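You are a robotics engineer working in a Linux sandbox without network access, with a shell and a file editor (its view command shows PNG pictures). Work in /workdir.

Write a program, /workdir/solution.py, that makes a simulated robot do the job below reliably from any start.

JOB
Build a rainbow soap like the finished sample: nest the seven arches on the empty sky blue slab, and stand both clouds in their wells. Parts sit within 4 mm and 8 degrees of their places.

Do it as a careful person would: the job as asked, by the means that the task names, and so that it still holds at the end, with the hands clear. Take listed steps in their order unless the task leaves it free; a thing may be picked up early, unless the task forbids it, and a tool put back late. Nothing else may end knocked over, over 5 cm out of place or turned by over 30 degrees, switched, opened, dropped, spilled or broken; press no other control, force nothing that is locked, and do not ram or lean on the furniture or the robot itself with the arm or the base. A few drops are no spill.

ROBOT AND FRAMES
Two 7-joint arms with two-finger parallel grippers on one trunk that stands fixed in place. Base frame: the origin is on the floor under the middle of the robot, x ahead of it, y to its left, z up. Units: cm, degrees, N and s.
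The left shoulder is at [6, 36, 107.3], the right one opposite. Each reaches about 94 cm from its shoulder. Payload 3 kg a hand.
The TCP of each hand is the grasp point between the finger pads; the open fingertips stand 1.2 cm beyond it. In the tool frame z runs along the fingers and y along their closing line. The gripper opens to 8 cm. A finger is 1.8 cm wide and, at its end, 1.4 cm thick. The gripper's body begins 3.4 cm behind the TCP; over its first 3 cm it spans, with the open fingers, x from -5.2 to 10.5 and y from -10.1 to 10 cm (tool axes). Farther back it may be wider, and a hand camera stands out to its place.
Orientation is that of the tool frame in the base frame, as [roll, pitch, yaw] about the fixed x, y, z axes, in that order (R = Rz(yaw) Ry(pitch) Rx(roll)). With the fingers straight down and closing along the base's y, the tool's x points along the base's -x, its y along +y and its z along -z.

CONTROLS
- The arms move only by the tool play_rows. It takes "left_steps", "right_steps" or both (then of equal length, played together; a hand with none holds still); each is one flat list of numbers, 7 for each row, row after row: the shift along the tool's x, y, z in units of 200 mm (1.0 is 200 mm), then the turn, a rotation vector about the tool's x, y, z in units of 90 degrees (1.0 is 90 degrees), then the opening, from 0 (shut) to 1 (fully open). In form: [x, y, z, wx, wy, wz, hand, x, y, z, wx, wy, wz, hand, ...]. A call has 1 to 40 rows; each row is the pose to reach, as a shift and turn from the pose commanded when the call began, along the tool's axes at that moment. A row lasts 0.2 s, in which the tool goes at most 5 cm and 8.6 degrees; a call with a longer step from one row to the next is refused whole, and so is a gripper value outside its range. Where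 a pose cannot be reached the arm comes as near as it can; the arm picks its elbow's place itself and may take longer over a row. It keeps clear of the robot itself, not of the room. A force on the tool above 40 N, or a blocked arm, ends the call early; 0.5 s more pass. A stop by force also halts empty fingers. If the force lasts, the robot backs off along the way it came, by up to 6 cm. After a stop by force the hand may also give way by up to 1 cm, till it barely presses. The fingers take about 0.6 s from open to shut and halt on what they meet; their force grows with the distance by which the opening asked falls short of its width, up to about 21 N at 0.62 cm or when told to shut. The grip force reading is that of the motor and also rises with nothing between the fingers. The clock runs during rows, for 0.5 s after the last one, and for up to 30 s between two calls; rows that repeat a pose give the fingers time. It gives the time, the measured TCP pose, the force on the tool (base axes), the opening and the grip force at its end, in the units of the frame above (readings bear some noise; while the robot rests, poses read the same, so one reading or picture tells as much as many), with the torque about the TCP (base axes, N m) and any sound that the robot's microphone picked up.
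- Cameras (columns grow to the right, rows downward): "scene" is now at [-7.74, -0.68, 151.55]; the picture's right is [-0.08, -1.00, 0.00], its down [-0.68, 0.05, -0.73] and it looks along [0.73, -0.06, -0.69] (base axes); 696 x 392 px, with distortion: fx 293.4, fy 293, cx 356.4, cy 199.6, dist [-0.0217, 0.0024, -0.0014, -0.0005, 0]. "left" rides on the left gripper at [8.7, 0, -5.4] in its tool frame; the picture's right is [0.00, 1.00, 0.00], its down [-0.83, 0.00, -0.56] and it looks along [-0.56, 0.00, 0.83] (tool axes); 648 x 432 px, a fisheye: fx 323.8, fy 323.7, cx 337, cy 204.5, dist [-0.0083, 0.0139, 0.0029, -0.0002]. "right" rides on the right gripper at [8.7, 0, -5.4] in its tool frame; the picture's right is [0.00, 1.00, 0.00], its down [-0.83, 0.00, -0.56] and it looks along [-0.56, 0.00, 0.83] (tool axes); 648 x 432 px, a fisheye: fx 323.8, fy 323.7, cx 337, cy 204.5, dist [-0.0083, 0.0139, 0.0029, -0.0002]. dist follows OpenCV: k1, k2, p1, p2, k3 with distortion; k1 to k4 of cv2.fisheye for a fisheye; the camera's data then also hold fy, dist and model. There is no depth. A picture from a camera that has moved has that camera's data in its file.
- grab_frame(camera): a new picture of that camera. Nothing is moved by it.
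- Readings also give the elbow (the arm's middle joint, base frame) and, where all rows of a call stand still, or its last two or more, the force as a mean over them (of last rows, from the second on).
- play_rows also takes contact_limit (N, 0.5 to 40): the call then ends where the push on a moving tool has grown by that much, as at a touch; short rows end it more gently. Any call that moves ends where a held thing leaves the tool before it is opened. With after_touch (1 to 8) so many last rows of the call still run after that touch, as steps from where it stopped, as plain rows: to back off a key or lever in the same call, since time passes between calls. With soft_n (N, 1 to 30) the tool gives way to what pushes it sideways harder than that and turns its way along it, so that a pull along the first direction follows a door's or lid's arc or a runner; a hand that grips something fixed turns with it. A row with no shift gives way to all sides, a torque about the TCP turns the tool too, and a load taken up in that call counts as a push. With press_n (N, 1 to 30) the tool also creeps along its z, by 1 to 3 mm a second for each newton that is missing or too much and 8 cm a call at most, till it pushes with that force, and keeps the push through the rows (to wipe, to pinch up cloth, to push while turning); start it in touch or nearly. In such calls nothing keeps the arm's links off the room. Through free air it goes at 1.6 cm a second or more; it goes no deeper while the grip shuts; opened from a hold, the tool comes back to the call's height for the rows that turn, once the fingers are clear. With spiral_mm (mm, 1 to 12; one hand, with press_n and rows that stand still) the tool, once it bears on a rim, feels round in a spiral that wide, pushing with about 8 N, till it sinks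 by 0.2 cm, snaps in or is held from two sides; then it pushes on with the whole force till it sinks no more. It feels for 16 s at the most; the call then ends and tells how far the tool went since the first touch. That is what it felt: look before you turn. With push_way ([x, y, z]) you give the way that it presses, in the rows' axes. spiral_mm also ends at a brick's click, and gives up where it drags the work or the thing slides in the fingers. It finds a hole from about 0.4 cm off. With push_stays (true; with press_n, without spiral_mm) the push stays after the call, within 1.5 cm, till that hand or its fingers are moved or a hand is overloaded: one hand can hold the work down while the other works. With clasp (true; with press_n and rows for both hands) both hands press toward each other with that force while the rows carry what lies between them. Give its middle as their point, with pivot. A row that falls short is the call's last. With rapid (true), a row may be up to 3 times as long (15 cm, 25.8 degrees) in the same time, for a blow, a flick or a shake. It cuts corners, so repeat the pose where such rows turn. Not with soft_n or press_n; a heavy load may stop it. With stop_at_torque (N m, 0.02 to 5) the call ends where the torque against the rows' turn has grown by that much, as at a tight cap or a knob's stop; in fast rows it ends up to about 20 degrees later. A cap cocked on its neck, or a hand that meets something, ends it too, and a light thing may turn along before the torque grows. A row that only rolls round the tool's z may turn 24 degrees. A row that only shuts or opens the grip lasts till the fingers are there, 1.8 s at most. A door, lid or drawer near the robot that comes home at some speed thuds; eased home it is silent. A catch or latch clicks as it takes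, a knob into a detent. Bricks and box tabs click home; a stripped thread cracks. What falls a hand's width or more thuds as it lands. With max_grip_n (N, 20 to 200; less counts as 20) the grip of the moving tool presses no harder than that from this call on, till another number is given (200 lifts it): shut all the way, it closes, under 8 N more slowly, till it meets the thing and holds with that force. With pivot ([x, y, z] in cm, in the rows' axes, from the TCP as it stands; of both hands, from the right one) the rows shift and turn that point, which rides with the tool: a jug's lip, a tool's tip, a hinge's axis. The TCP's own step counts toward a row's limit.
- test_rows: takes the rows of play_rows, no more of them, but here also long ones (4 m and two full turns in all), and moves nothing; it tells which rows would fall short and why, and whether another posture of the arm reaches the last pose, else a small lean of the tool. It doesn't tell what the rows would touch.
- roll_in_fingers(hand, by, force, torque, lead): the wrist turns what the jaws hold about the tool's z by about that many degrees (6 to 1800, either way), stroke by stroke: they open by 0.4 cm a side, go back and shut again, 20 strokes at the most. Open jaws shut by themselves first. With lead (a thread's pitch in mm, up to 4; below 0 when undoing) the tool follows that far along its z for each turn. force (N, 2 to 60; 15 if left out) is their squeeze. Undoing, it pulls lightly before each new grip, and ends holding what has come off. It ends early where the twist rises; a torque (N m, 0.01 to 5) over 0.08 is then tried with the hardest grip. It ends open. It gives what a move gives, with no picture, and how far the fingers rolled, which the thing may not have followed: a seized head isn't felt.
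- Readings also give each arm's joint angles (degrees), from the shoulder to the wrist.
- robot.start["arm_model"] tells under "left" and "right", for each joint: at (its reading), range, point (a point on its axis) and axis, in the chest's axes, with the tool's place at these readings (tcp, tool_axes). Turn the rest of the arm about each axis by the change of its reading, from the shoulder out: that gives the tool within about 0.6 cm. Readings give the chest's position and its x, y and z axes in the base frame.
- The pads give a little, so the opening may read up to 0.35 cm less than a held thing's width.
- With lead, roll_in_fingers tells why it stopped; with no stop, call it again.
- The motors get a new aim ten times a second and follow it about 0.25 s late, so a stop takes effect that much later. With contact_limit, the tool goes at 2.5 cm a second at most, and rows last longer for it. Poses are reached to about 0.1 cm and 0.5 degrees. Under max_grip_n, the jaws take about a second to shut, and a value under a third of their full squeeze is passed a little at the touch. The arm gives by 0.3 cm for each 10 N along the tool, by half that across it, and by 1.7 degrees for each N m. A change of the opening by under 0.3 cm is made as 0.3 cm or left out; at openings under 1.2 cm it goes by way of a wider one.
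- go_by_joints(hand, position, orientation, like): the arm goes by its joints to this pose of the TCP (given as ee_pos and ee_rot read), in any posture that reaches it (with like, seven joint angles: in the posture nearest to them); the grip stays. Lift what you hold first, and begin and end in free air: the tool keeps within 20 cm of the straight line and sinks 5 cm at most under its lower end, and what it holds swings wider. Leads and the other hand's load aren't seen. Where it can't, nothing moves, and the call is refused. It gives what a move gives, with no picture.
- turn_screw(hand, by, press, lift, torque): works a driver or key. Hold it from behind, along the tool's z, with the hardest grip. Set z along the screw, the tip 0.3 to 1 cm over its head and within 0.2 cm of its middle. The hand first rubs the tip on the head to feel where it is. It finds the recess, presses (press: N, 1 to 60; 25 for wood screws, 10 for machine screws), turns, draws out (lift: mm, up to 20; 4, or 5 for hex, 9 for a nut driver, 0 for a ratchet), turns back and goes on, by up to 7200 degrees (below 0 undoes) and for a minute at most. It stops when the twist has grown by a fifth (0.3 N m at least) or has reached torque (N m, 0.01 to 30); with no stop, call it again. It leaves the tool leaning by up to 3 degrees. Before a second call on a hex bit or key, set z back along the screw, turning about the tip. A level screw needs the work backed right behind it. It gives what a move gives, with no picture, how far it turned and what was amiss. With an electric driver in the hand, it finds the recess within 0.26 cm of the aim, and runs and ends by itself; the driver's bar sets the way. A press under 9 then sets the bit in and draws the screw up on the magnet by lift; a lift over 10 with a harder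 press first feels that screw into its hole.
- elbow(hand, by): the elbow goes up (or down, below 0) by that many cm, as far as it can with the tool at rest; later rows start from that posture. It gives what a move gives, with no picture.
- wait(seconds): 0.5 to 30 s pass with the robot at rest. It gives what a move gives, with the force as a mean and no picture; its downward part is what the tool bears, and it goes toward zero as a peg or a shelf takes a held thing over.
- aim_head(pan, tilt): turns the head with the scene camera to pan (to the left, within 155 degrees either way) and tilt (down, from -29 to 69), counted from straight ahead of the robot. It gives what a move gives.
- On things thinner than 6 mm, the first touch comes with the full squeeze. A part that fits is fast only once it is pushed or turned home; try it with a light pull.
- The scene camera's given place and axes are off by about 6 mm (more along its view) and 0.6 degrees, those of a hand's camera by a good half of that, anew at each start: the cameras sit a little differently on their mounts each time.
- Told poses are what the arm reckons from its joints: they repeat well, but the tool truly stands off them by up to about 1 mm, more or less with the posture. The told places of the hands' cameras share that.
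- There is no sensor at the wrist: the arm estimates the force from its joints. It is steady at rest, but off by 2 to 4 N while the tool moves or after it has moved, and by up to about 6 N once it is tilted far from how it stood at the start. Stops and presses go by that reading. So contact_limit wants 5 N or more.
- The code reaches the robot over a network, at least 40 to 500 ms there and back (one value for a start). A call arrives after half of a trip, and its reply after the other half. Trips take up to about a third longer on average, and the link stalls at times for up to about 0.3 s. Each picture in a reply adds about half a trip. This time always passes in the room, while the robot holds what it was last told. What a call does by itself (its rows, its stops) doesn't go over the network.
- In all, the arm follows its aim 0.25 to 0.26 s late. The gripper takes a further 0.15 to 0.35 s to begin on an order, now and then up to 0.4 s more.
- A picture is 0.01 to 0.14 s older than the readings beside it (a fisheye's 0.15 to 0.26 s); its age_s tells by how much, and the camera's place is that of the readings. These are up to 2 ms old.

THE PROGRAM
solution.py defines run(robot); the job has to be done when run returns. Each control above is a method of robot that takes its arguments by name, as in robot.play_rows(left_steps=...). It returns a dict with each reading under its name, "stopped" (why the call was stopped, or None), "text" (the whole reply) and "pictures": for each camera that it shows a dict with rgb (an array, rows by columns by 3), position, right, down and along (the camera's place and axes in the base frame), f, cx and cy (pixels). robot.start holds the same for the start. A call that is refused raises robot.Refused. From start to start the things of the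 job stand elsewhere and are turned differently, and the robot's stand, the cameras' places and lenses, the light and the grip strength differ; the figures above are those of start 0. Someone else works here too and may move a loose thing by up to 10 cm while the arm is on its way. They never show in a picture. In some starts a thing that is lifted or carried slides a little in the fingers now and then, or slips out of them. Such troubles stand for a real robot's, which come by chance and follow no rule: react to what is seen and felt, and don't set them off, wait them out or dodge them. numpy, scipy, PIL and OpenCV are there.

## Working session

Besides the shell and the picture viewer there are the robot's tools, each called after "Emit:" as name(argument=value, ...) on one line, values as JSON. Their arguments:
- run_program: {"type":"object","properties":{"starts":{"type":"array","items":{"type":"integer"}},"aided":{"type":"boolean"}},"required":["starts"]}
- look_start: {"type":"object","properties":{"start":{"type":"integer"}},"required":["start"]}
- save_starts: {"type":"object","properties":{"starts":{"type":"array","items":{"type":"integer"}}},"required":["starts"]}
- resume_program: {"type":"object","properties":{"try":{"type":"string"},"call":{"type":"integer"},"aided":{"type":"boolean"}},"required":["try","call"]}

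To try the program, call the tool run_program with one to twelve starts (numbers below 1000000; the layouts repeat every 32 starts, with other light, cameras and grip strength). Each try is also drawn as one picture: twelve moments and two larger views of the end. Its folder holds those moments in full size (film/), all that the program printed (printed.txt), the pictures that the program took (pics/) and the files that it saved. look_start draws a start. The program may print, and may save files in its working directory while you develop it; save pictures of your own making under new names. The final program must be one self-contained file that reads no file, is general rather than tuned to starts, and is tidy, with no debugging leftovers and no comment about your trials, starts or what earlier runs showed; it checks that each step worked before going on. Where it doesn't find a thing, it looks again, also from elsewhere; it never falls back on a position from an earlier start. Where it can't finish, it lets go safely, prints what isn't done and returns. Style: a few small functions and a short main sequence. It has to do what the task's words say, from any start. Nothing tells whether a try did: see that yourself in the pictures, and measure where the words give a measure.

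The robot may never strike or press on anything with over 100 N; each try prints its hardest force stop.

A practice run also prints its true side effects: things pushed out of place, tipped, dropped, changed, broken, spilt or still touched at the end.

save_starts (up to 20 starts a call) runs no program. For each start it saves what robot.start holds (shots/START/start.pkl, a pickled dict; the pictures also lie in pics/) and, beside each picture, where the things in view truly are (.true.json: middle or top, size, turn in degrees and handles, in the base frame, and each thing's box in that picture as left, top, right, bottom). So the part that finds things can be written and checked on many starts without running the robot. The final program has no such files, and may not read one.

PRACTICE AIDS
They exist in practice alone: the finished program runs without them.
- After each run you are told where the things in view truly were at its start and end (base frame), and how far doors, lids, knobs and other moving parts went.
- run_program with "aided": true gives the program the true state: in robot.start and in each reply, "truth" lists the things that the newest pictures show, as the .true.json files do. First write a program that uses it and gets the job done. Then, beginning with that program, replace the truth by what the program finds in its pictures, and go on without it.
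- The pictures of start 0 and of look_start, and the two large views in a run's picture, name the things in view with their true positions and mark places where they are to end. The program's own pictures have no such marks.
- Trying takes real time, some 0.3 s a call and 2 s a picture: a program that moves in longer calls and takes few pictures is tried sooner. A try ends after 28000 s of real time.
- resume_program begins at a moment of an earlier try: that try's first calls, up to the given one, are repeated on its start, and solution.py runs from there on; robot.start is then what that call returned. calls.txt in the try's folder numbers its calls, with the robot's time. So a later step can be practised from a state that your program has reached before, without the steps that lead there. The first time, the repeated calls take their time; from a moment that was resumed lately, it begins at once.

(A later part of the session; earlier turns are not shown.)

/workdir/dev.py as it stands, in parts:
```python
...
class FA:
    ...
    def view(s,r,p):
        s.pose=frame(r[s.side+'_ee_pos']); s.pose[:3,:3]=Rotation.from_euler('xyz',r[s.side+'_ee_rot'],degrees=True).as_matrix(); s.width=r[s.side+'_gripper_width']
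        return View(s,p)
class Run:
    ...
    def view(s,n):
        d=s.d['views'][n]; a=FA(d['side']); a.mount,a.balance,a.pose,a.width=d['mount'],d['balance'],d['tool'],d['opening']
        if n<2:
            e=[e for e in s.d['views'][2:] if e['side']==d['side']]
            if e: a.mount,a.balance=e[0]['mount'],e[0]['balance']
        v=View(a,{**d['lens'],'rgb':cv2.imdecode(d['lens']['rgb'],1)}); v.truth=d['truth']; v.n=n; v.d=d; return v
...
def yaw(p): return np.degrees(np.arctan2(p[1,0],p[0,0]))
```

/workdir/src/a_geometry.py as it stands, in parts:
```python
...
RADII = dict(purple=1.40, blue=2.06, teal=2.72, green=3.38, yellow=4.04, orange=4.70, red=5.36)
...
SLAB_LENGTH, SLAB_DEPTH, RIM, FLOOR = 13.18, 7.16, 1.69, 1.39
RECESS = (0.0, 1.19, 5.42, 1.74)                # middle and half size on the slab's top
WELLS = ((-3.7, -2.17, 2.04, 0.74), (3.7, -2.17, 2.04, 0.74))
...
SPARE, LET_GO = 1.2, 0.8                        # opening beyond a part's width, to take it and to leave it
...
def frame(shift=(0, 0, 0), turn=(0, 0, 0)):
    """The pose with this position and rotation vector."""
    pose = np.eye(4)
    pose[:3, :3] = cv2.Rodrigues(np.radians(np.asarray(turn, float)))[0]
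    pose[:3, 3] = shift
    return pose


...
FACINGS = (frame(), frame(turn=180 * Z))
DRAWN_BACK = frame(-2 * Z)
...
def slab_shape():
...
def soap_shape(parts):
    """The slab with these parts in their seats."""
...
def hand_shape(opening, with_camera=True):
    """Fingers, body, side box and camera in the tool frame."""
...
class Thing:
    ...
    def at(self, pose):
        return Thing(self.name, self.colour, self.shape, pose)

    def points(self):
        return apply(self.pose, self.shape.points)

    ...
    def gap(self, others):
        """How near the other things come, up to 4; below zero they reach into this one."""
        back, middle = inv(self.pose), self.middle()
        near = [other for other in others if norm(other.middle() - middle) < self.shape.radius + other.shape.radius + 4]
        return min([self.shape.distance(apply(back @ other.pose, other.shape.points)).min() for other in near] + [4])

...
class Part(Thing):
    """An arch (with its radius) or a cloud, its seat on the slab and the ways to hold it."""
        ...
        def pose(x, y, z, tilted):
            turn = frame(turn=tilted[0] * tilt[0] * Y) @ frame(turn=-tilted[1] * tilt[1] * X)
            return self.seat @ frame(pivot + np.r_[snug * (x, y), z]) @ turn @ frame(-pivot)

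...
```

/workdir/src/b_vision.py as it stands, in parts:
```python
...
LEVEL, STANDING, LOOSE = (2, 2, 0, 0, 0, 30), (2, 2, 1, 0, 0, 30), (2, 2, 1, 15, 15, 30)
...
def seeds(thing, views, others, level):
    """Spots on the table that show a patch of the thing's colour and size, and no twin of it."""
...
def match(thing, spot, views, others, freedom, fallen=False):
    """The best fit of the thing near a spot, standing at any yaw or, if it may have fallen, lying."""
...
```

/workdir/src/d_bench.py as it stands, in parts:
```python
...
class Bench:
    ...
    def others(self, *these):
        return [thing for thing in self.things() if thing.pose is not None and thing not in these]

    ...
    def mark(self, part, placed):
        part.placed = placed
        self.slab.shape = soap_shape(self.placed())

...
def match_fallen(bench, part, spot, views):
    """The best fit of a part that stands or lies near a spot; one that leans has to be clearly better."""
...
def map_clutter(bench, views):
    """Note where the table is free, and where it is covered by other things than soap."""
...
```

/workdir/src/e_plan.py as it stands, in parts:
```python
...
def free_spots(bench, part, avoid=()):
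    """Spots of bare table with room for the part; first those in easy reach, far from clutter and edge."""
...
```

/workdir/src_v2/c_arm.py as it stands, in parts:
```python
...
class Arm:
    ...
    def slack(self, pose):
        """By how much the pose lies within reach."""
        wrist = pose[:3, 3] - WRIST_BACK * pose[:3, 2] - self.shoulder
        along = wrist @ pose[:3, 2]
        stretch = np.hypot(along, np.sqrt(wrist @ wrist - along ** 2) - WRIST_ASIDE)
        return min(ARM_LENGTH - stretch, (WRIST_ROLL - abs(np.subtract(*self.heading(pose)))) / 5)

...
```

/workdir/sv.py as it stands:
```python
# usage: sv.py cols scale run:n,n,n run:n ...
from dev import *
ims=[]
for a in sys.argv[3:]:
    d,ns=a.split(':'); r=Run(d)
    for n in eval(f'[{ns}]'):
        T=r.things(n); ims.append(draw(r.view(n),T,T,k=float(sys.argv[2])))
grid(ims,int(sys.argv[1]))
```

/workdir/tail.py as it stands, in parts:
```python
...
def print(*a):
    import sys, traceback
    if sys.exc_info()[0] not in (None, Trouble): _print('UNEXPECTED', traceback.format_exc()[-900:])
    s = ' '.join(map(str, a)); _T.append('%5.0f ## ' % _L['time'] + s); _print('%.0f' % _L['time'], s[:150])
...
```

Emit:
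run_program(starts=[74,75,78,80,83,69], aided=true)

```text
start 74: the program ran to its end; ended at 1370 s after 520 calls; force stops 0; side effects: none; picture: runs/038_start74/film.png
truly, at the start (base frame, cm): sky blue soap slab middle [73.9, -10.5, 77.1], turned -101.0 degrees; purple soap arch middle [65.5, -13.1, 76.7], turned 7.0 degrees; blue soap arch middle [66.1, 2.2, 77.0], turned -95.0 degrees; teal soap arch middle [65.9, -26.1, 77.4], turned -158.0 degrees; green soap arch middle [58.8, 1.7, 77.7], turned -85.0 degrees; yellow soap arch middle [58.6, -28.2, 78.0], turned -79.0 degrees; orange soap arch middle [57.4, -11.1, 78.4], turned -55.0 degrees; red soap arch middle [57.8, 14.7, 78.7], turned -92.0 degrees; soap cloud middle [72.8, 22.5, 77.3], turned 35.0 degrees; soap cloud middle [74.1, -21.3, 77.3], turned -16.0 degrees; sample sign middle [64.3, 15.2, 77.1], turned -111.0 degrees; soap base cube middle [83.9, -21.0, 77.8], turned 5.0 degrees; finished rainbow soap middle [74.2, 9.5, 79.4], turned -90.0 degrees; soap base cube middle [85.0, -16.1, 77.8], turned -28.0 degrees; soap base cube middle [87.9, -20.3, 77.8], turned 33.0 degrees; soap cube tub middle [89.5, -18.0, 78.2], turned 3.0 degrees
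truly, at the end (base frame, cm): sky blue soap slab middle [72.7, -10.4, 77.1], turned -100.0 degrees; blue soap arch middle [73.9, -10.6, 78.4], turned -101.0 degrees; teal soap arch middle [73.9, -10.6, 78.8], turned -101.0 degrees; green soap arch middle [73.9, -10.5, 79.1], turned -101.0 degrees; yellow soap arch middle [73.9, -10.5, 79.4], turned -101.0 degrees; orange soap arch middle [73.9, -10.6, 79.8], turned -101.0 degrees; red soap arch middle [73.9, -10.6, 80.1], turned -100.0 degrees; soap cloud middle [72.1, -5.1, 79.1], turned 80.0 degrees; soap cloud middle [74.1, -21.3, 77.3], turned -16.0 degrees
234 Trouble: DROP orange arch at [-1.63 -1.31 6.30].
296 Trouble: the orange arch needs another grip.
313 Trouble: the orange arch needs another grip.
331 Trouble: the orange arch needs another grip.
348 Trouble: the orange arch needs another grip.
366 Trouble: the orange arch needs another grip.
383 Trouble: the orange arch needs another grip.
401 Trouble: the orange arch needs another grip.
418 Trouble: the orange arch needs another grip.
436 Trouble: the orange arch needs another grip.
453 Trouble: the orange arch needs another grip.
482 Trouble: the orange arch is not where it was.
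551 Trouble: the red arch is not where it was.
673 Trouble: DROP cloud at [-1.42 0.63 6.30].
781 Trouble: the cloud was not found.
895 Trouble: the cloud was not found.
1004 Trouble: the cloud was not found.
1117 Trouble: the cloud was not found.
1233 Trouble: the cloud was not found.
1357 Trouble: the cloud was not found.
1370 Not done: the cloud is not in its place.
1370 Not done: the cloud is not in its place.
1370 cpu 510 elbow 113.69 [19, -33, -22, 145, -13, 67, 5, -18, -31, 11, 145, 6, 66, -11]

start 75: the program ran to its end; ended at 539 s after 256 calls; force stops 0; side effects: none; picture: runs/038_start75/film.png
truly, at the start (base frame, cm): sky blue soap slab middle [75.3, -2.1, 77.1], turned -88.0 degrees; purple soap arch middle [76.3, -13.3, 76.7], turned -9.0 degrees; blue soap arch middle [65.1, 13.9, 77.0], turned -104.0 degrees; teal soap arch middle [66.0, -18.8, 77.4], turned -88.0 degrees; green soap arch middle [57.7, 4.3, 77.7], turned -83.0 degrees; yellow soap arch middle [57.9, -10.7, 78.0], turned 169.0 degrees; orange soap arch middle [62.5, -3.7, 78.4], turned -11.0 degrees; red soap arch middle [59.3, 25.2, 78.7], turned -68.0 degrees; soap cloud middle [63.2, 5.6, 77.3], turned -109.0 degrees; soap cloud middle [58.9, 15.8, 77.3], turned 95.0 degrees; sample sign middle [68.0, 21.5, 77.1], turned -90.0 degrees; finished rainbow soap middle [75.0, 15.4, 79.4], turned -88.0 degrees; soap base cube middle [83.9, -11.0, 77.8], turned 5.0 degrees
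truly, at the end (base frame, cm): sky blue soap slab middle [73.9, -2.0, 77.1], turned -88.0 degrees; purple soap arch middle [75.2, -1.9, 78.1], turned -88.0 degrees; blue soap arch middle [75.2, -1.9, 78.4], turned -88.0 degrees; teal soap arch middle [75.2, -1.9, 78.8], turned -88.0 degrees; green soap arch middle [75.1, -2.0, 79.1], turned -89.0 degrees; yellow soap arch middle [75.2, -1.9, 79.4], turned -88.0 degrees; orange soap arch middle [75.2, -1.9, 79.8], turned 92.0 degrees; red soap arch middle [75.1, -1.9, 80.1], turned -88.0 degrees; soap cloud middle [71.7, 1.6, 78.7], turned -88.0 degrees; soap cloud middle [71.9, -5.7, 78.7], turned 92.0 degrees; sample sign middle [68.0, 21.5, 77.1], turned -90.0 degrees
213 Trouble: DROP yellow arch at [0.38 0.30 1.99].
292 Trouble: DROP orange arch at [2.51 -2.04 6.30].
539 cpu 77 elbow 112.68 [-2, -30, -4, 145, -2, 65, -4, -18, -31, 11, 145, 6, 66, -11]

start 78: the program ran to its end; ended at 896 s after 394 calls; force stops 0; side effects: none; picture: runs/038_start78/film.png
truly, at the start (base frame, cm): sky blue soap slab middle [75.3, -11.0, 77.1], turned -87.0 degrees; purple soap arch middle [77.6, -23.8, 76.7], turned -180.0 degrees; blue soap arch middle [64.6, 1.9, 77.0], turned 21.0 degrees; teal soap arch middle [70.3, -26.8, 77.4], turned -172.0 degrees; green soap arch middle [58.1, -0.1, 77.7], turned -87.0 degrees; yellow soap arch middle [60.5, -26.9, 78.0], turned -64.0 degrees; orange soap arch middle [58.1, -11.4, 78.4], turned -91.0 degrees; red soap arch middle [57.1, 12.6, 78.7], turned 83.0 degrees; soap cloud middle [65.2, -5.9, 77.3], turned -126.0 degrees; soap cloud middle [63.0, -13.4, 77.3], turned -68.0 degrees; sample sign middle [65.8, 14.3, 77.1], turned -109.0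 degrees; soap base cube middle [83.9, -21.0, 77.8], turned 5.0 degrees; finished rainbow soap middle [74.9, 10.1, 79.4], turned -90.0 degrees; soap base cube middle [85.0, -16.1, 77.8], turned -28.0 degrees; soap base cube middle [87.9, -20.3, 77.8], turned 33.0 degrees; soap cube tub middle [89.5, -18.0, 78.2], turned 3.0 degrees
truly, at the end (base frame, cm): sky blue soap slab middle [73.8, -11.1, 77.1], turned -87.0 degrees; purple soap arch middle [75.1, -11.1, 78.1], turned -87.0 degrees; blue soap arch middle [75.0, -11.1, 78.4], turned 93.0 degrees; teal soap arch middle [75.0, -11.1, 78.8], turned -87.0 degrees; green soap arch middle [75.1, -11.1, 79.1], turned -87.0 degrees; yellow soap arch middle [75.1, -11.1, 79.4], turned -87.0 degrees; orange soap arch middle [75.1, -11.1, 79.8], turned -87.0 degrees; red soap arch middle [75.1, -11.1, 80.1], turned 93.0 degrees; soap cloud middle [71.6, -7.5, 78.7], turned -87.0 degrees; soap cloud middle [71.9, -14.9, 78.7], turned 93.0 degrees
202 Trouble: DROP yellow arch at [-0.02 -0.03 1.85].
376 Trouble: DROP cloud at [-0.26 -0.72 6.30].
505 Trouble: DROP cloud at [2.03 0.26 6.30].
633 Trouble: DROP cloud at [-2.24 -0.59 6.30].
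719 Trouble: the cloud is not where it was.
896 cpu 273 elbow 108.0 [0, -30, -6, 145, -3, 66, -3, -7, -30, 1, 145, 1, 65, -7]

start 80: the program ran to its end; ended at 1376 s after 562 calls; force stops 0; side effects: none; picture: runs/038_start80/film.png
truly, at the start (base frame, cm): sky blue soap slab middle [74.6, -3.0, 77.1], turned -87.0 degrees; purple soap arch middle [72.4, -17.2, 76.7], turned 110.0 degrees; blue soap arch middle [66.9, 6.2, 77.0], turned -98.0 degrees; teal soap arch middle [75.4, -22.8, 77.4], turned 3.0 degrees; green soap arch middle [60.1, 7.1, 77.7], turned -90.0 degrees; yellow soap arch middle [58.9, -23.1, 78.0], turned -158.0 degrees; orange soap arch middle [58.4, -7.1, 78.4], turned -76.0 degrees; red soap arch middle [59.9, 20.8, 78.7], turned -81.0 degrees; soap cloud middle [65.3, -1.5, 77.3], turned -93.0 degrees; soap cloud middle [64.3, -8.9, 77.3], turned -83.0 degrees; soap base cube middle [83.9, -16.0, 77.8], turned 5.0 degrees; sample sign middle [67.0, 19.8, 77.1], turned -97.0 degrees; finished rainbow soap middle [74.2, 14.5, 79.4], turned -90.0 degrees; soap base cube middle [85.0, -11.1, 77.8], turned -28.0 degrees; soap base cube middle [87.9, -15.3, 77.8], turned 33.0 degrees; soap cube tub middle [89.5, -13.0, 78.2], turned 3.0 degrees
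truly, at the end (base frame, cm): sky blue soap slab middle [73.0, -2.7, 77.1], turned -87.0 degrees; purple soap arch middle [74.3, -2.6, 78.1], turned 93.0 degrees; blue soap arch middle [74.3, -2.6, 78.4], turned -87.0 degrees; teal soap arch middle [74.3, -2.6, 78.8], turned -87.0 degrees; green soap arch middle [74.3, -2.7, 79.1], turned -87.0 degrees; yellow soap arch middle [74.3, -2.7, 79.4], turned -87.0 degrees; orange soap arch middle [74.3, -2.6, 79.8], turned -87.0 degrees; red soap arch middle [74.3, -2.6, 80.1], turned -87.0 degrees; soap cloud middle [71.1, -6.4, 78.7], turned 94.0 degrees; soap cloud middle [70.7, 0.9, 78.7], turned 93.0 degrees; sample sign middle [67.0, 19.8, 77.1], turned -97.0 degrees
148 Trouble: DROP teal arch at [2.92 2.79 6.30].
444 Trouble: DROP cloud at [1.29 -0.19 6.30].
624 Trouble: DROP cloud at [-0.31 -0.46 1.87].
731 Trouble: the cloud was not found.
845 Trouble: the cloud was not found.
999 Trouble: DROP cloud at [0.86 3.25 6.30].
1091 Trouble: the cloud is not where it was.
1178    TEXT right hand out of reach, approached as far as the arm can: row 17 (row 17: the arm is stretched; short by 0.4 cm and 7.0 degrees)
1194 Trouble: the right hand was stopped on its way.
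1223    TEXT right hand out of reach, approached as far as the arm can: row 17 (row 17: the arm is stretched; short by 0.5 cm and 7.0 degrees)
1239 Trouble: the right hand was stopped on its way.
1284    TEXT right hand out of reach, approached as far as the arm can: row 11 (row 11: the arm is stretched; short by 0.7 cm and 6.0 degrees)
1376 cpu 418 elbow 107.2 [18, -33, -21, 145, -12, 66, 5, -16, -31, 8, 145, 5, 65, -10]

start 83: the program ran to its end; ended at 389 s after 138 calls; force stops 0; side effects: none; picture: runs/038_start83/film.png
truly, at the start (base frame, cm): sky blue soap slab middle [74.9, -7.7, 77.1], turned -86.0 degrees; purple soap arch middle [73.8, -26.4, 76.7], turned 150.0 degrees; blue soap arch middle [65.7, -22.0, 77.0], turned -131.0 degrees; teal soap arch middle [66.3, -13.7, 77.4], turned -105.0 degrees; green soap arch middle [60.1, -0.7, 77.7], turned -90.0 degrees; yellow soap arch middle [57.0, -23.8, 78.0], turned 100.0 degrees; orange soap arch middle [58.7, -11.8, 78.4], turned -89.0 degrees; red soap arch middle [60.6, 11.6, 78.7], turned -122.0 degrees; soap cloud middle [67.9, -5.0, 77.3], turned -85.0 degrees; soap cloud middle [74.0, -19.1, 77.3], turned -22.0 degrees; sample sign middle [68.0, 11.5, 77.1], turned -90.0 degrees; finished rainbow soap middle [74.2, 9.5, 79.4], turned -90.0 degrees; soap base cube middle [83.9, -21.0, 77.8], turned 5.0 degrees; pouring jug middle [92.5, 27.0, 83.2], turned -155.0 degrees; soap base cube middle [85.0, -16.1, 77.8], turned -28.0 degrees; soap base cube middle [87.9, -20.3, 77.8], turned 33.0 degrees
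truly, at the end (base frame, cm): sky blue soap slab middle [74.9, -7.7, 77.1], turned -86.0 degrees; purple soap arch middle [83.0, -2.1, 76.7], turned 0.0 degrees; blue soap arch middle [65.7, -22.0, 77.0], turned -131.0 degrees; teal soap arch middle [66.3, -13.7, 77.4], turned -105.0 degrees; green soap arch middle [60.1, -0.7, 77.7], turned -90.0 degrees; yellow soap arch middle [57.0, -23.8, 78.0], turned 100.0 degrees; orange soap arch middle [58.7, -11.8, 78.4], turned -89.0 degrees; red soap arch middle [60.6, 11.6, 78.7], turned -122.0 degrees; soap cloud middle [67.9, -5.0, 77.3], turned -85.0 degrees; soap cloud middle [74.0, -19.1, 77.3], turned -22.0 degrees
96 Trouble: DROP purple arch at [2.12 2.30 6.30].
172 Trouble: the fingers cannot get at the purple arch.
183 Trouble: the fingers cannot get at the purple arch.
194 Trouble: the fingers cannot get at the purple arch.
205 Trouble: the fingers cannot get at the purple arch.
216 Trouble: the fingers cannot get at the purple arch.
227 Trouble: the fingers cannot get at the purple arch.
238 Trouble: the fingers cannot get at the purple arch.
250 Trouble: the fingers cannot get at the purple arch.
261 Trouble: the fingers cannot get at the purple arch.
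273 Trouble: the fingers cannot get at the purple arch.
284 Trouble: the fingers cannot get at the purple arch.
294 Trouble: the fingers cannot get at the purple arch.
305 Trouble: the fingers cannot get at the purple arch.
316 Trouble: the fingers cannot get at the purple arch.
327 Trouble: the fingers cannot get at the purple arch.
339 Trouble: the fingers cannot get at the purple arch.
350 Trouble: the fingers cannot get at the purple arch.
362 Trouble: the fingers cannot get at the purple arch.
373 Trouble: the fingers cannot get at the purple arch.
389 Not done: the purple arch is not in its place.
389 Not done: the blue arch is not in its place.
389 Not done: the teal arch is not in its place.
389 Not done: the green arch is not in its place.
389 Not done: the yellow arch is not in its place.
389 Not done: the orange arch is not in its place.
389 Not done: the red arch is not in its place.
389 Not done: the cloud is not in its place.
389 Not done: the cloud is not in its place.
389 cpu 173 elbow 107.3 [11, -32, -16, 145, -9, 66, 1, 12, -32, -16, 145, -9, 66, 2]

start 69: the program ran to its end; ended at 933 s after 425 calls; force stops 0; side effects: none; picture: runs/038_start69/film.png
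truly, at the start (base frame, cm): sky blue soap slab middle [79.2, -8.5, 77.1], turned -85.0 degrees; purple soap arch middle [81.1, -20.6, 76.7], turned -106.0 degrees; blue soap arch middle [72.2, 3.3, 77.0], turned -111.0 degrees; teal soap arch middle [72.5, -25.4, 77.4], turned 127.0 degrees; green soap arch middle [63.4, 3.7, 77.7], turned -94.0 degrees; yellow soap arch middle [65.0, -26.5, 78.0], turned -98.0 degrees; orange soap arch middle [64.5, -14.6, 78.4], turned 84.0 degrees; red soap arch middle [62.5, 15.8, 78.7], turned -93.0 degrees; soap cloud middle [72.3, -18.6, 77.3], turned -14.0 degrees; soap cloud middle [65.8, -3.5, 77.3], turned 61.0 degrees; sample sign middle [69.3, 13.4, 77.1], turned -92.0 degrees; finished rainbow soap middle [80.3, 10.5, 79.4], turned -92.0 degrees
truly, at the end (base frame, cm): sky blue soap slab middle [77.9, -8.7, 77.1], turned -84.0 degrees; purple soap arch middle [79.1, -8.6, 78.1], turned -84.0 degrees; blue soap arch middle [79.1, -8.6, 78.4], turned -84.0 degrees; teal soap arch middle [79.1, -8.6, 78.8], turned -84.0 degrees; green soap arch middle [79.1, -8.6, 79.1], turned 96.0 degrees; yellow soap arch middle [79.1, -8.6, 79.4], turned -84.0 degrees; orange soap arch middle [79.1, -8.6, 79.8], turned 96.0 degrees; red soap arch middle [79.1, -8.6, 80.1], turned -84.0 degrees; soap cloud middle [76.1, -12.6, 78.7], turned -84.0 degrees; soap cloud middle [75.4, -5.3, 78.7], turned 96.0 degrees
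118 Trouble: DROP blue arch at [-0.04 -0.45 1.90].
342 Trouble: DROP yellow arch at [0.32 -0.13 2.31].
397    TEXT right hand out of reach, approached as far as the arm can: row 11 (row 11: the arm is stretched; short by 0.2 cm and 6.0 degrees)
416    TEXT right hand out of reach, approached as far as the arm can: row 5 (row 5: the arm is stretched; short by 0.3 cm and 6.0 degrees)
536 Trouble: DROP red arch at [-0.28 0.49 1.71].
717 Trouble: DROP cloud at [-0.08 0.36 1.98].
933 cpu 143 elbow 106.39 [3, -31, -8, 146, -5, 65, -2, 8, -31, -12, 145, -7, 66, 0]
```

```bash
cd /workdir; awk '$1>=234 && $1<=335' runs/038_start74/log.txt | cut -c1-180; echo; awk '$1>=453 && $1<=530' runs/038_start74/log.txt | cut -c1-180; echo;  awk '$1>=673 && $1<=782' runs/038_start74/log.txt | cut -c1-180; echo 80;  awk '$1>=624 && $1<=1290' runs/038_start80/log.txt | grep -v "review\|verify\|routes" | cut -c1-180; echo 83; awk '$1>=96 && $1<=175' runs/038_start83/log.txt | cut -c1-180
```

```text
  234 ## Trouble: DROP orange arch at [-1.63 -1.31 6.30].
  281 seek orange arch q0.94 [72.99 -10.32 77.64] 80.2 err [-0.05 -0.04 -0.04] -0.8 tilt 9 (0.8,) v42
  281 shift orange arch q0.00 [65.00 -2.00 76.00] 90.0 err [-8.40 8.40 -1.65] 9.0 tilt 9 (1.57, 'right', 0)
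  296 locate orange arch q0.98 [73.00 -10.31 77.64] 80.4 err [-0.04 -0.03 -0.04] -0.6 tilt 9 v44
  296 ## Trouble: the orange arch needs another grip.
  304 shift orange arch q0.00 [65.00 -2.00 76.00] 90.0 err [-8.40 8.40 -1.65] 9.0 tilt 9 (1.74, 'right', 8)
  313 locate orange arch q0.97 [73.03 -10.26 77.64] 80.3 err [-0.01 0.02 -0.04] -0.7 tilt 9 v47
  313 ## Trouble: the orange arch needs another grip.
  321 shift orange arch q0.00 [65.00 -2.00 76.00] 90.0 err [-8.40 8.40 -1.65] 9.0 tilt 9 (1.68, 'right', 8)
  331 locate orange arch q0.98 [72.99 -10.29 77.64] 80.4 err [-0.05 -0.00 -0.04] -0.6 tilt 9 v50
  331 ## Trouble: the orange arch needs another grip.

  453 locate orange arch q0.97 [72.98 -10.28 77.64] 80.3 err [-0.05 0.01 -0.04] -0.7 tilt 9 v71
  453 ## Trouble: the orange arch needs another grip.
  461 slide orange arch q0.00 [72.98 -10.28 77.64] 80.3 err [-0.05 0.01 -0.04] -0.7 tilt 9 [3.86 -1.04 0.00]
  473 locate orange arch q0.90 [73.06 -10.33 77.64] 80.2 err [0.02 -0.04 -0.04] -0.8 tilt 9 v74
  482 locate orange arch q0.04 [76.75 -11.15 77.64] 80.9 err [3.01 -0.76 0.16] 0.9 tilt 0 v75
  482 ## Trouble: the orange arch is not where it was.
  526 seek orange arch q0.93 [74.05 -10.50 77.37] 79.7 err [-0.05 -0.00 -0.08] -0.3 tilt 0 (0.83,) v83

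  673 ## Trouble: DROP cloud at [-1.42 0.63 6.30].
  736 seek cloud q0.57 [94.93 -14.11 78.60] 31.4 err [21.49 6.05 1.25] 47.4 tilt 0 (0.51,) v115
  757 seek cloud q0.49 [85.51 -17.29 78.21] -153.3 err [11.10 5.20 1.40] 42.7 tilt 0 (0.47,) v118
  781 seek cloud q0.72 [96.88 14.79 77.67] 16.7 err [25.11 18.78 -2.06] -63.3 tilt 0 (0.47,) v121
  781 ## Trouble: the cloud was not found.
80
  624 ## Trouble: DROP cloud at [-0.31 -0.46 1.87].
  685 seek cloud q0.35 [67.79 18.29 76.69] -70.7 err [-4.27 17.06 -2.01] 16.3 tilt 0 (0.44,) v94
  711 seek cloud q0.48 [88.86 -14.97 79.61] -146.6 err [17.39 -9.07 -0.45] -60.6 tilt 0 (0.42,) v97
  731 seek cloud q0.56 [85.56 -10.19 79.38] -134.3 err [14.52 -4.70 -0.61] -48.3 tilt 0 (0.4,) v100
  731 ## Trouble: the cloud was not found.
  800 seek cloud q0.58 [95.26 -14.85 78.98] -0.3 err [24.48 -9.77 -0.22] 85.7 tilt 0 (0.56,) v109
  821 seek cloud q0.50 [88.90 -14.92 79.59] -146.1 err [17.44 -9.02 -0.47] -60.1 tilt 0 (0.49,) v112
  845 seek cloud q0.58 [96.66 19.84 76.69] 59.2 err [27.00 18.37 -2.01] -33.8 tilt 0 (0.41,) v115
  845 ## Trouble: the cloud was not found.
  914 seek cloud q0.73 [96.84 19.82 77.75] 11.4 err [26.24 17.88 -1.60] -81.6 tilt 0 (0.45,) v124
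  936 seek cloud q0.90 [70.73 -6.35 77.77] 94.1 err [0.03 0.05 -0.00] 0.1 tilt 0 (0.4,) v127
  936 shift cloud q0.00 [65.00 -0.00 75.99] 90.0 err [-5.80 -0.80 -1.38] -3.0 tilt 0 (0.28, 'right', 8)
  946 locate cloud q1.00 [70.72 -6.34 77.77] -85.9 err [0.02 0.06 -0.00] 0.1 tilt 0 v129
  949 locate cloud q1.00 [70.76 -6.36 77.77] -85.6 err [0.06 0.04 -0.00] 0.4 tilt 0 v130
  953 taken cloud q0.00 [70.76 -6.37 77.77] -85.5 err [0.06 0.02 -0.00] 0.5 tilt 0 ('right', 3.92)
  955 load cloud q0.79 [64.94 -0.07 83.79] -90.1 err [-0.07 0.03 0.02] -0.1 tilt 2 [0.06 -0.00 -0.06 0.51 -0.06 -0.07] v131
  983 locate cloud q1.00 [65.10 -0.01 75.99] 89.9 err [-0.00 -0.01 -0.08] -0.1 tilt 0 v135
  986 locate cloud q1.00 [65.03 0.00 75.99] 90.1 err [-0.07 0.00 -0.08] 0.1 tilt 0 v136
  991 taken cloud q0.00 [65.03 -0.06 75.99] 90.0 err [-0.07 -0.06 -0.08] 0.0 tilt 0 ('right', 3.92)
  999 ## Trouble: DROP cloud at [0.86 3.25 6.30].
 1064 seek cloud q0.89 [75.03 -18.94 75.99] 107.3 err [0.03 0.06 -0.08] 0.3 tilt 0 (0.8,) v144
 1087 locate cloud q1.00 [75.03 -18.96 75.99] -72.8 err [0.03 0.04 -0.08] 0.2 tilt 0 v149
 1091 locate cloud q0.00 [75.03 -18.96 75.99] -72.8 err [-1.37 -6.76 -0.08] 4.2 tilt 0 v150
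 1091 ## Trouble: the cloud is not where it was.
 1152 seek cloud q0.90 [76.38 -12.16 75.99] 103.2 err [-0.02 0.04 -0.08] 0.2 tilt 0 (0.89,) v158
 1169 shift cloud q0.00 [65.00 -0.00 75.99] 90.0 err [-5.80 -0.80 -1.38] -3.0 tilt 0 (2.98, 'right', 38)
 1178 ##    TEXT right hand out of reach, approached as far as the arm can: row 17 (row 17: the arm is stretched; short by 0.4 cm and 7.0 degrees)
 1188 locate cloud q1.00 [76.39 -12.21 75.99] -76.9 err [-0.01 -0.01 -0.08] 0.1 tilt 0 v163
 1191 locate cloud q1.00 [76.37 -12.19 75.99] -76.8 err [-0.03 0.01 -0.08] 0.2 tilt 0 v164
 1194 force [-1.10 0.40 8.00]
 1194 ## Trouble: the right hand was stopped on its way.
 1216 shift cloud q0.00 [65.00 -0.00 75.99] 90.0 err [-5.80 -0.80 -1.38] -3.0 tilt 0 (2.96, 'right', 38)
 1223 ##    TEXT right hand out of reach, approached as far as the arm can: row 17 (row 17: the arm is stretched; short by 0.5 cm and 7.0 degrees)
 1233 locate cloud q1.00 [76.39 -12.19 75.99] -76.8 err [-0.01 0.01 -0.08] 0.2 tilt 0 v170
 1236 locate cloud q1.00 [76.40 -12.18 75.99] -77.2 err [0.00 0.02 -0.08] -0.2 tilt 0 v171
 1239 force [-0.90 -1.20 8.50]
 1239 ## Trouble: the right hand was stopped on its way.
 1263 shift cloud q0.00 [65.00 -0.00 75.99] 90.0 err [-5.80 -0.80 -1.38] -3.0 tilt 0 (2.07, 'right', 30)
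 1274 locate cloud q1.00 [76.37 -12.19 75.99] -77.0 err [-0.03 0.01 -0.08] 0.0 tilt 0 v177
 1277 locate cloud q1.00 [76.38 -12.19 75.99] -77.0 err [-0.02 0.01 -0.08] 0.0 tilt 0 v178
 1282 taken cloud q0.00 [76.54 -12.16 75.99] -77.3 err [0.13 0.04 -0.08] -0.3 tilt 0 ('right', 1.34)
 1284 ##    TEXT right hand out of reach, approached as far as the arm can: row 11 (row 11: the arm is stretched; short by 0.7 cm and 6.0 degrees)
83
   96 ## Trouble: DROP purple arch at [2.12 2.30 6.30].
  137 seek purple arch q0.75 [78.35 -9.50 77.79] 93.3 err [-0.05 0.10 -0.01] -0.7 tilt 0 (0.84,) v17
  137 shift purple arch q0.00 [83.00 -2.00 76.01] 0.0 err [4.60 7.60 -1.79] 86.0 tilt 0 (1.42, 'right', 15)
  149 locate purple arch q0.97 [78.35 -9.49 77.79] 93.0 err [-0.05 0.11 -0.01] -1.0 tilt 0 v19
  149 share sample q0.48 (0.88,) v19
  153 locate purple arch q0.93 [78.36 -9.46 77.79] 93.3 err [-0.04 0.14 -0.01] -0.7 tilt 0 v20
  157 taken purple arch q0.00 [78.39 -9.46 77.79] 93.3 err [-0.01 0.14 -0.01] -0.7 tilt 0 ('right', 3.37)
  161 load purple arch q0.91 [83.05 -1.99 83.78] 0.2 err [-0.05 0.11 -0.02] 0.2 tilt 0 [-0.03 -0.00 0.01 -0.07 0.00 0.02] v21
  172 routes purple arch q0.00 []
  172 ## Trouble: the fingers cannot get at the purple arch.
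```

```bash
cd /workdir; cat > rb.py <<'EOF'
# rebuild a bench offline from a run's log, up to a view number
from dev import *
class FArm(Arm):
    def __init__(s,side):
        s.side,s.sign=side,1 if side=='left' else -1; s.shoulder=np.array([6,36*s.sign-0.03,107.29]); s.load=None
def rebuild(run,upto,placed,survey_views,lost=()):
    r=Run(run); b=Bench.__new__(Bench)
    b.arms=[FArm('right'),FArm('left')]
    b.parts=[Part(c,RECESS) for c in RADII]+[Part('white',w) for w in WELLS]
    b.slab=Thing('slab','sky',slab_shape()); b.sample=Thing('sample','sky',soap_shape(b.parts))
    nc=0
    for t,n,q,p,k in r.d['log']:
        if k is not None and k>upto: break
        if p is None or t not in ('search','locate','inspect','review','seek','shift') or (q<0.42 and t!='shift'): continue
        if n=='slab': b.slab.pose=p
        elif n=='sample': b.sample.pose=p
        elif n=='cloud':
            if t=='search' and nc<2 and q>.8: b.parts[7+nc].pose=p; nc+=1
            elif t=='locate': min(b.parts[7:],key=lambda c:norm(c.pose[:3,3]-p[:3,3])).pose=p
        else: b.parts[list(RADII).index(n.split()[0])].pose=p
    b.table=b.slab.pose[2,3]
    for p in b.parts[:placed]: b.mark(p,True)
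    for k in lost: b.parts[k].pose=None
    views=[r.view(n) for n in survey_views]
    map_clutter(b,views)
    return r,b,views
def idx(run):
    r=Run(run); return [(n,v['side'][0],int(v['tool'][2,3])) for n,v in enumerate(r.d['views'])]
EOF
cat > t5.py <<'EOF'
from rb import *
print(idx('038_start83')[:24]); print(idx('038_start74')[104:124]); print(idx('038_start80')[84:96])
r,b,views=rebuild('038_start83',21,0,range(10,16))
p=b.parts[0]; print(p.pose[:3,3])
for arm in b.arms:
  for g in p.grips[:12]:
    for f in FACINGS:
        tool=p.pose@f@g.pose; h=Thing('h',None,hand_shape(g.width+SPARE),tool)
        s=min(arm.slack(tool),arm.slack(tool@DRAWN_BACK))
        if s>0: print(arm.side,round(g.cost*40),round(s,2),round(h.gap(b.others(p)),2),round(h.points()[:,2].min()-b.table,2))
print([ (s[:2,3].round().tolist()) for s in islice(free_spots(b,p,[b.slab]),0,120,4)])
EOF
python3 t5.py
```

```text
[(0, 'r', 109), (1, 'l', 109), (2, 'l', 89), (3, 'l', 89), (4, 'l', 89), (5, 'r', 89), (6, 'r', 89), (7, 'r', 89), (8, 'r', 84), (9, 'r', 79), (10, 'r', 109), (11, 'l', 109), (12, 'r', 100), (13, 'l', 100), (14, 'r', 104), (15, 'l', 104), (16, 'r', 89), (17, 'r', 89), (18, 'r', 89), (19, 'r', 85), (20, 'r', 81), (21, 'r', 85), (22, 'r', 109), (23, 'l', 109)]
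[(104, 'r', 85), (105, 'r', 85), (106, 'l', 85), (107, 'l', 81), (108, 'r', 109), (109, 'l', 109), (110, 'r', 100), (111, 'l', 100), (112, 'r', 104), (113, 'l', 104), (114, 'r', 88), (115, 'r', 89), (116, 'r', 89), (117, 'r', 88), (118, 'r', 89), (119, 'r', 89), (120, 'l', 88), (121, 'l', 88), (122, 'l', 88), (123, 'r', 109)]
[(84, 'l', 81), (85, 'r', 85), (86, 'r', 81), (87, 'r', 109), (88, 'l', 109), (89, 'r', 100), (90, 'l', 100), (91, 'r', 104), (92, 'l', 104), (93, 'l', 88), (94, 'l', 89), (95, 'l', 88)]
[78.36 -9.46 77.79]
right 0 3.28 0.89 2.58
right 0 1.23 0.89 2.58
right 8 2.32 0.71 2.45
right 8 1.27 0.68 2.45
right 8 4.07 0.68 2.45
right 8 1.15 0.71 2.45
right 15 1.32 0.55 2.32
right 15 1.3 0.55 2.32
right 15 4.62 0.55 2.32
right 15 1.08 0.55 2.32
right 22 0.15 0.4 2.18
right 22 1.34 0.46 2.18
right 22 5.02 0.46 2.18
right 22 0.15 0.4 2.18
right 30 1.37 0.36 2.02
right 30 5.29 0.36 2.02
right 38 1.41 0.36 1.86
right 38 5.37 0.36 0.49
right 40 3.22 0.34 2.03
right 40 3.22 0.34 2.03
left 30 0.09 0.38 2.02
left 38 0.88 -0.65 0.49
[[83.0, -0.0], [83.0, 2.0], [83.0, 4.0], [83.0, 8.0], [83.0, 10.0], [85.0, 8.0], [85.0, -0.0], [85.0, 10.0], [85.0, 2.0], [85.0, 6.0], [85.0, -2.0], [85.0, 4.0], [65.0, 28.0], [83.0, 14.0], [63.0, 28.0], [65.0, 30.0], [85.0, 12.0], [63.0, 30.0], [67.0, 30.0], [61.0, 28.0], [67.0, 28.0], [65.0, 26.0], [83.0, -4.0], [63.0, 26.0], [65.0, 32.0], [69.0, 30.0], [59.0, 26.0], [57.0, 18.0], [61.0, 26.0], [69.0, 28.0]]
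```

```bash
cd /workdir; cat > t5.py <<'EOF'
from rb import *
r,b,views=rebuild('038_start83',21,0,range(10,16))
p=b.parts[0]; p.pose=frame((83,-2,b.table))
for arm in b.arms:
  for g in p.grips[:12]:
    for f in FACINGS:
        tool=p.pose@f@g.pose; h=Thing('h',None,hand_shape(g.width+SPARE),tool); h2=Thing('h',None,hand_shape(g.width+LET_GO),tool)
        s=min(arm.slack(tool),arm.slack(tool@DRAWN_BACK))
        if s>0: print(arm.side,round(g.cost*40),round(s,2),round(h.gap(b.others(p)),2),round(h2.gap(b.others(p)),2),round(h.points()[:,2].min()-b.table,2))
for run,upto,placed,vs,k,spot in (('038_start74',107,7,range(108,114),7,(72.1,-5.1)),('038_start80',86,7,range(87,93),7,(70.7,-6.4))):
    r,b,views=rebuild(run,upto,placed,vs,[k]); part=b.parts[k]
    print(run,b.parts[8].pose[:3,3])
    for s in seeds(part,views,b.others(),b.table):
        if norm(s[:2]-spot)<8:
            q,p=match_fallen(b,part,s,views); print(s,round(q,2),p[:3,3],round(yaw(p)),round(p[2,2],2))
            for fr,dz in ((STANDING,RIM),(LOOSE,RIM)):
                q,p=match(part,s+dz*Z,views,[],fr,True); print('   ',round(q,2),p[:3,3],round(yaw(p)),round(p[2,2],2),part.at(p).gap([b.slab]),b.slab.gap([part.at(p)]))
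EOF
python3 t5.py; python3 sv.py 3 0.8 038_start74:110,111,112 038_start80:89,90,127
```

```text
right 15 0.69 1.03 1.03 0.54
right 15 0.69 1.03 1.03 0.54
right 22 2.45 0.12 0.12 0.4
right 22 2.45 0.12 0.12 0.4
right 30 4.07 -0.88 -0.88 0.24
right 30 4.07 -0.88 -0.88 0.24
right 38 5.24 -1.29 -1.29 0.08
right 38 5.24 -1.36 -1.36 -1.29
left 22 0.69 0.12 0.12 0.4
left 22 0.69 0.12 0.12 0.4
left 30 2.3 -0.88 -0.88 0.24
left 30 2.3 -0.88 -0.88 0.24
left 38 3.48 -1.29 -1.29 0.08
left 38 3.48 -1.36 -1.36 -1.29
038_start74 [72.78 22.48 76.  ]
[72.6 -4.4 76. ] 0.0 [71.92 -5.55 78.57] 80 0.0
    0.87 [72.22 -4.4  79.67] -102 -0.84 -0.4199999272823334 -0.45000001788139343
    0.86 [72.18 -5.59 78.67] -53 -0.13 -0.6778585925068645 -0.7013932941044445
038_start80 [65.37 -1.54 75.99]
[71.   -6.8  75.99] 0.0 [70.59 -5.08 78.05] 97 0.0
    0.81 [70.67 -6.33 77.68] 94 1.0 -0.02500000037252903 -0.02500000037252903
    0.82 [70.74 -5.53 78.45] 103 0.4 -0.550000011920929 -0.699999988079071
[71.    1.2  75.99] 0.0 [70.79  1.64 79.28] -87 -0.84
    0.86 [70.85  1.64 79.29] -87 -0.84 -0.4943024218082428 -0.49071396530560096
    0.95 [70.73  1.57 79.36] -91 -0.86 -0.4393799304962158 -0.5251555595975315
```

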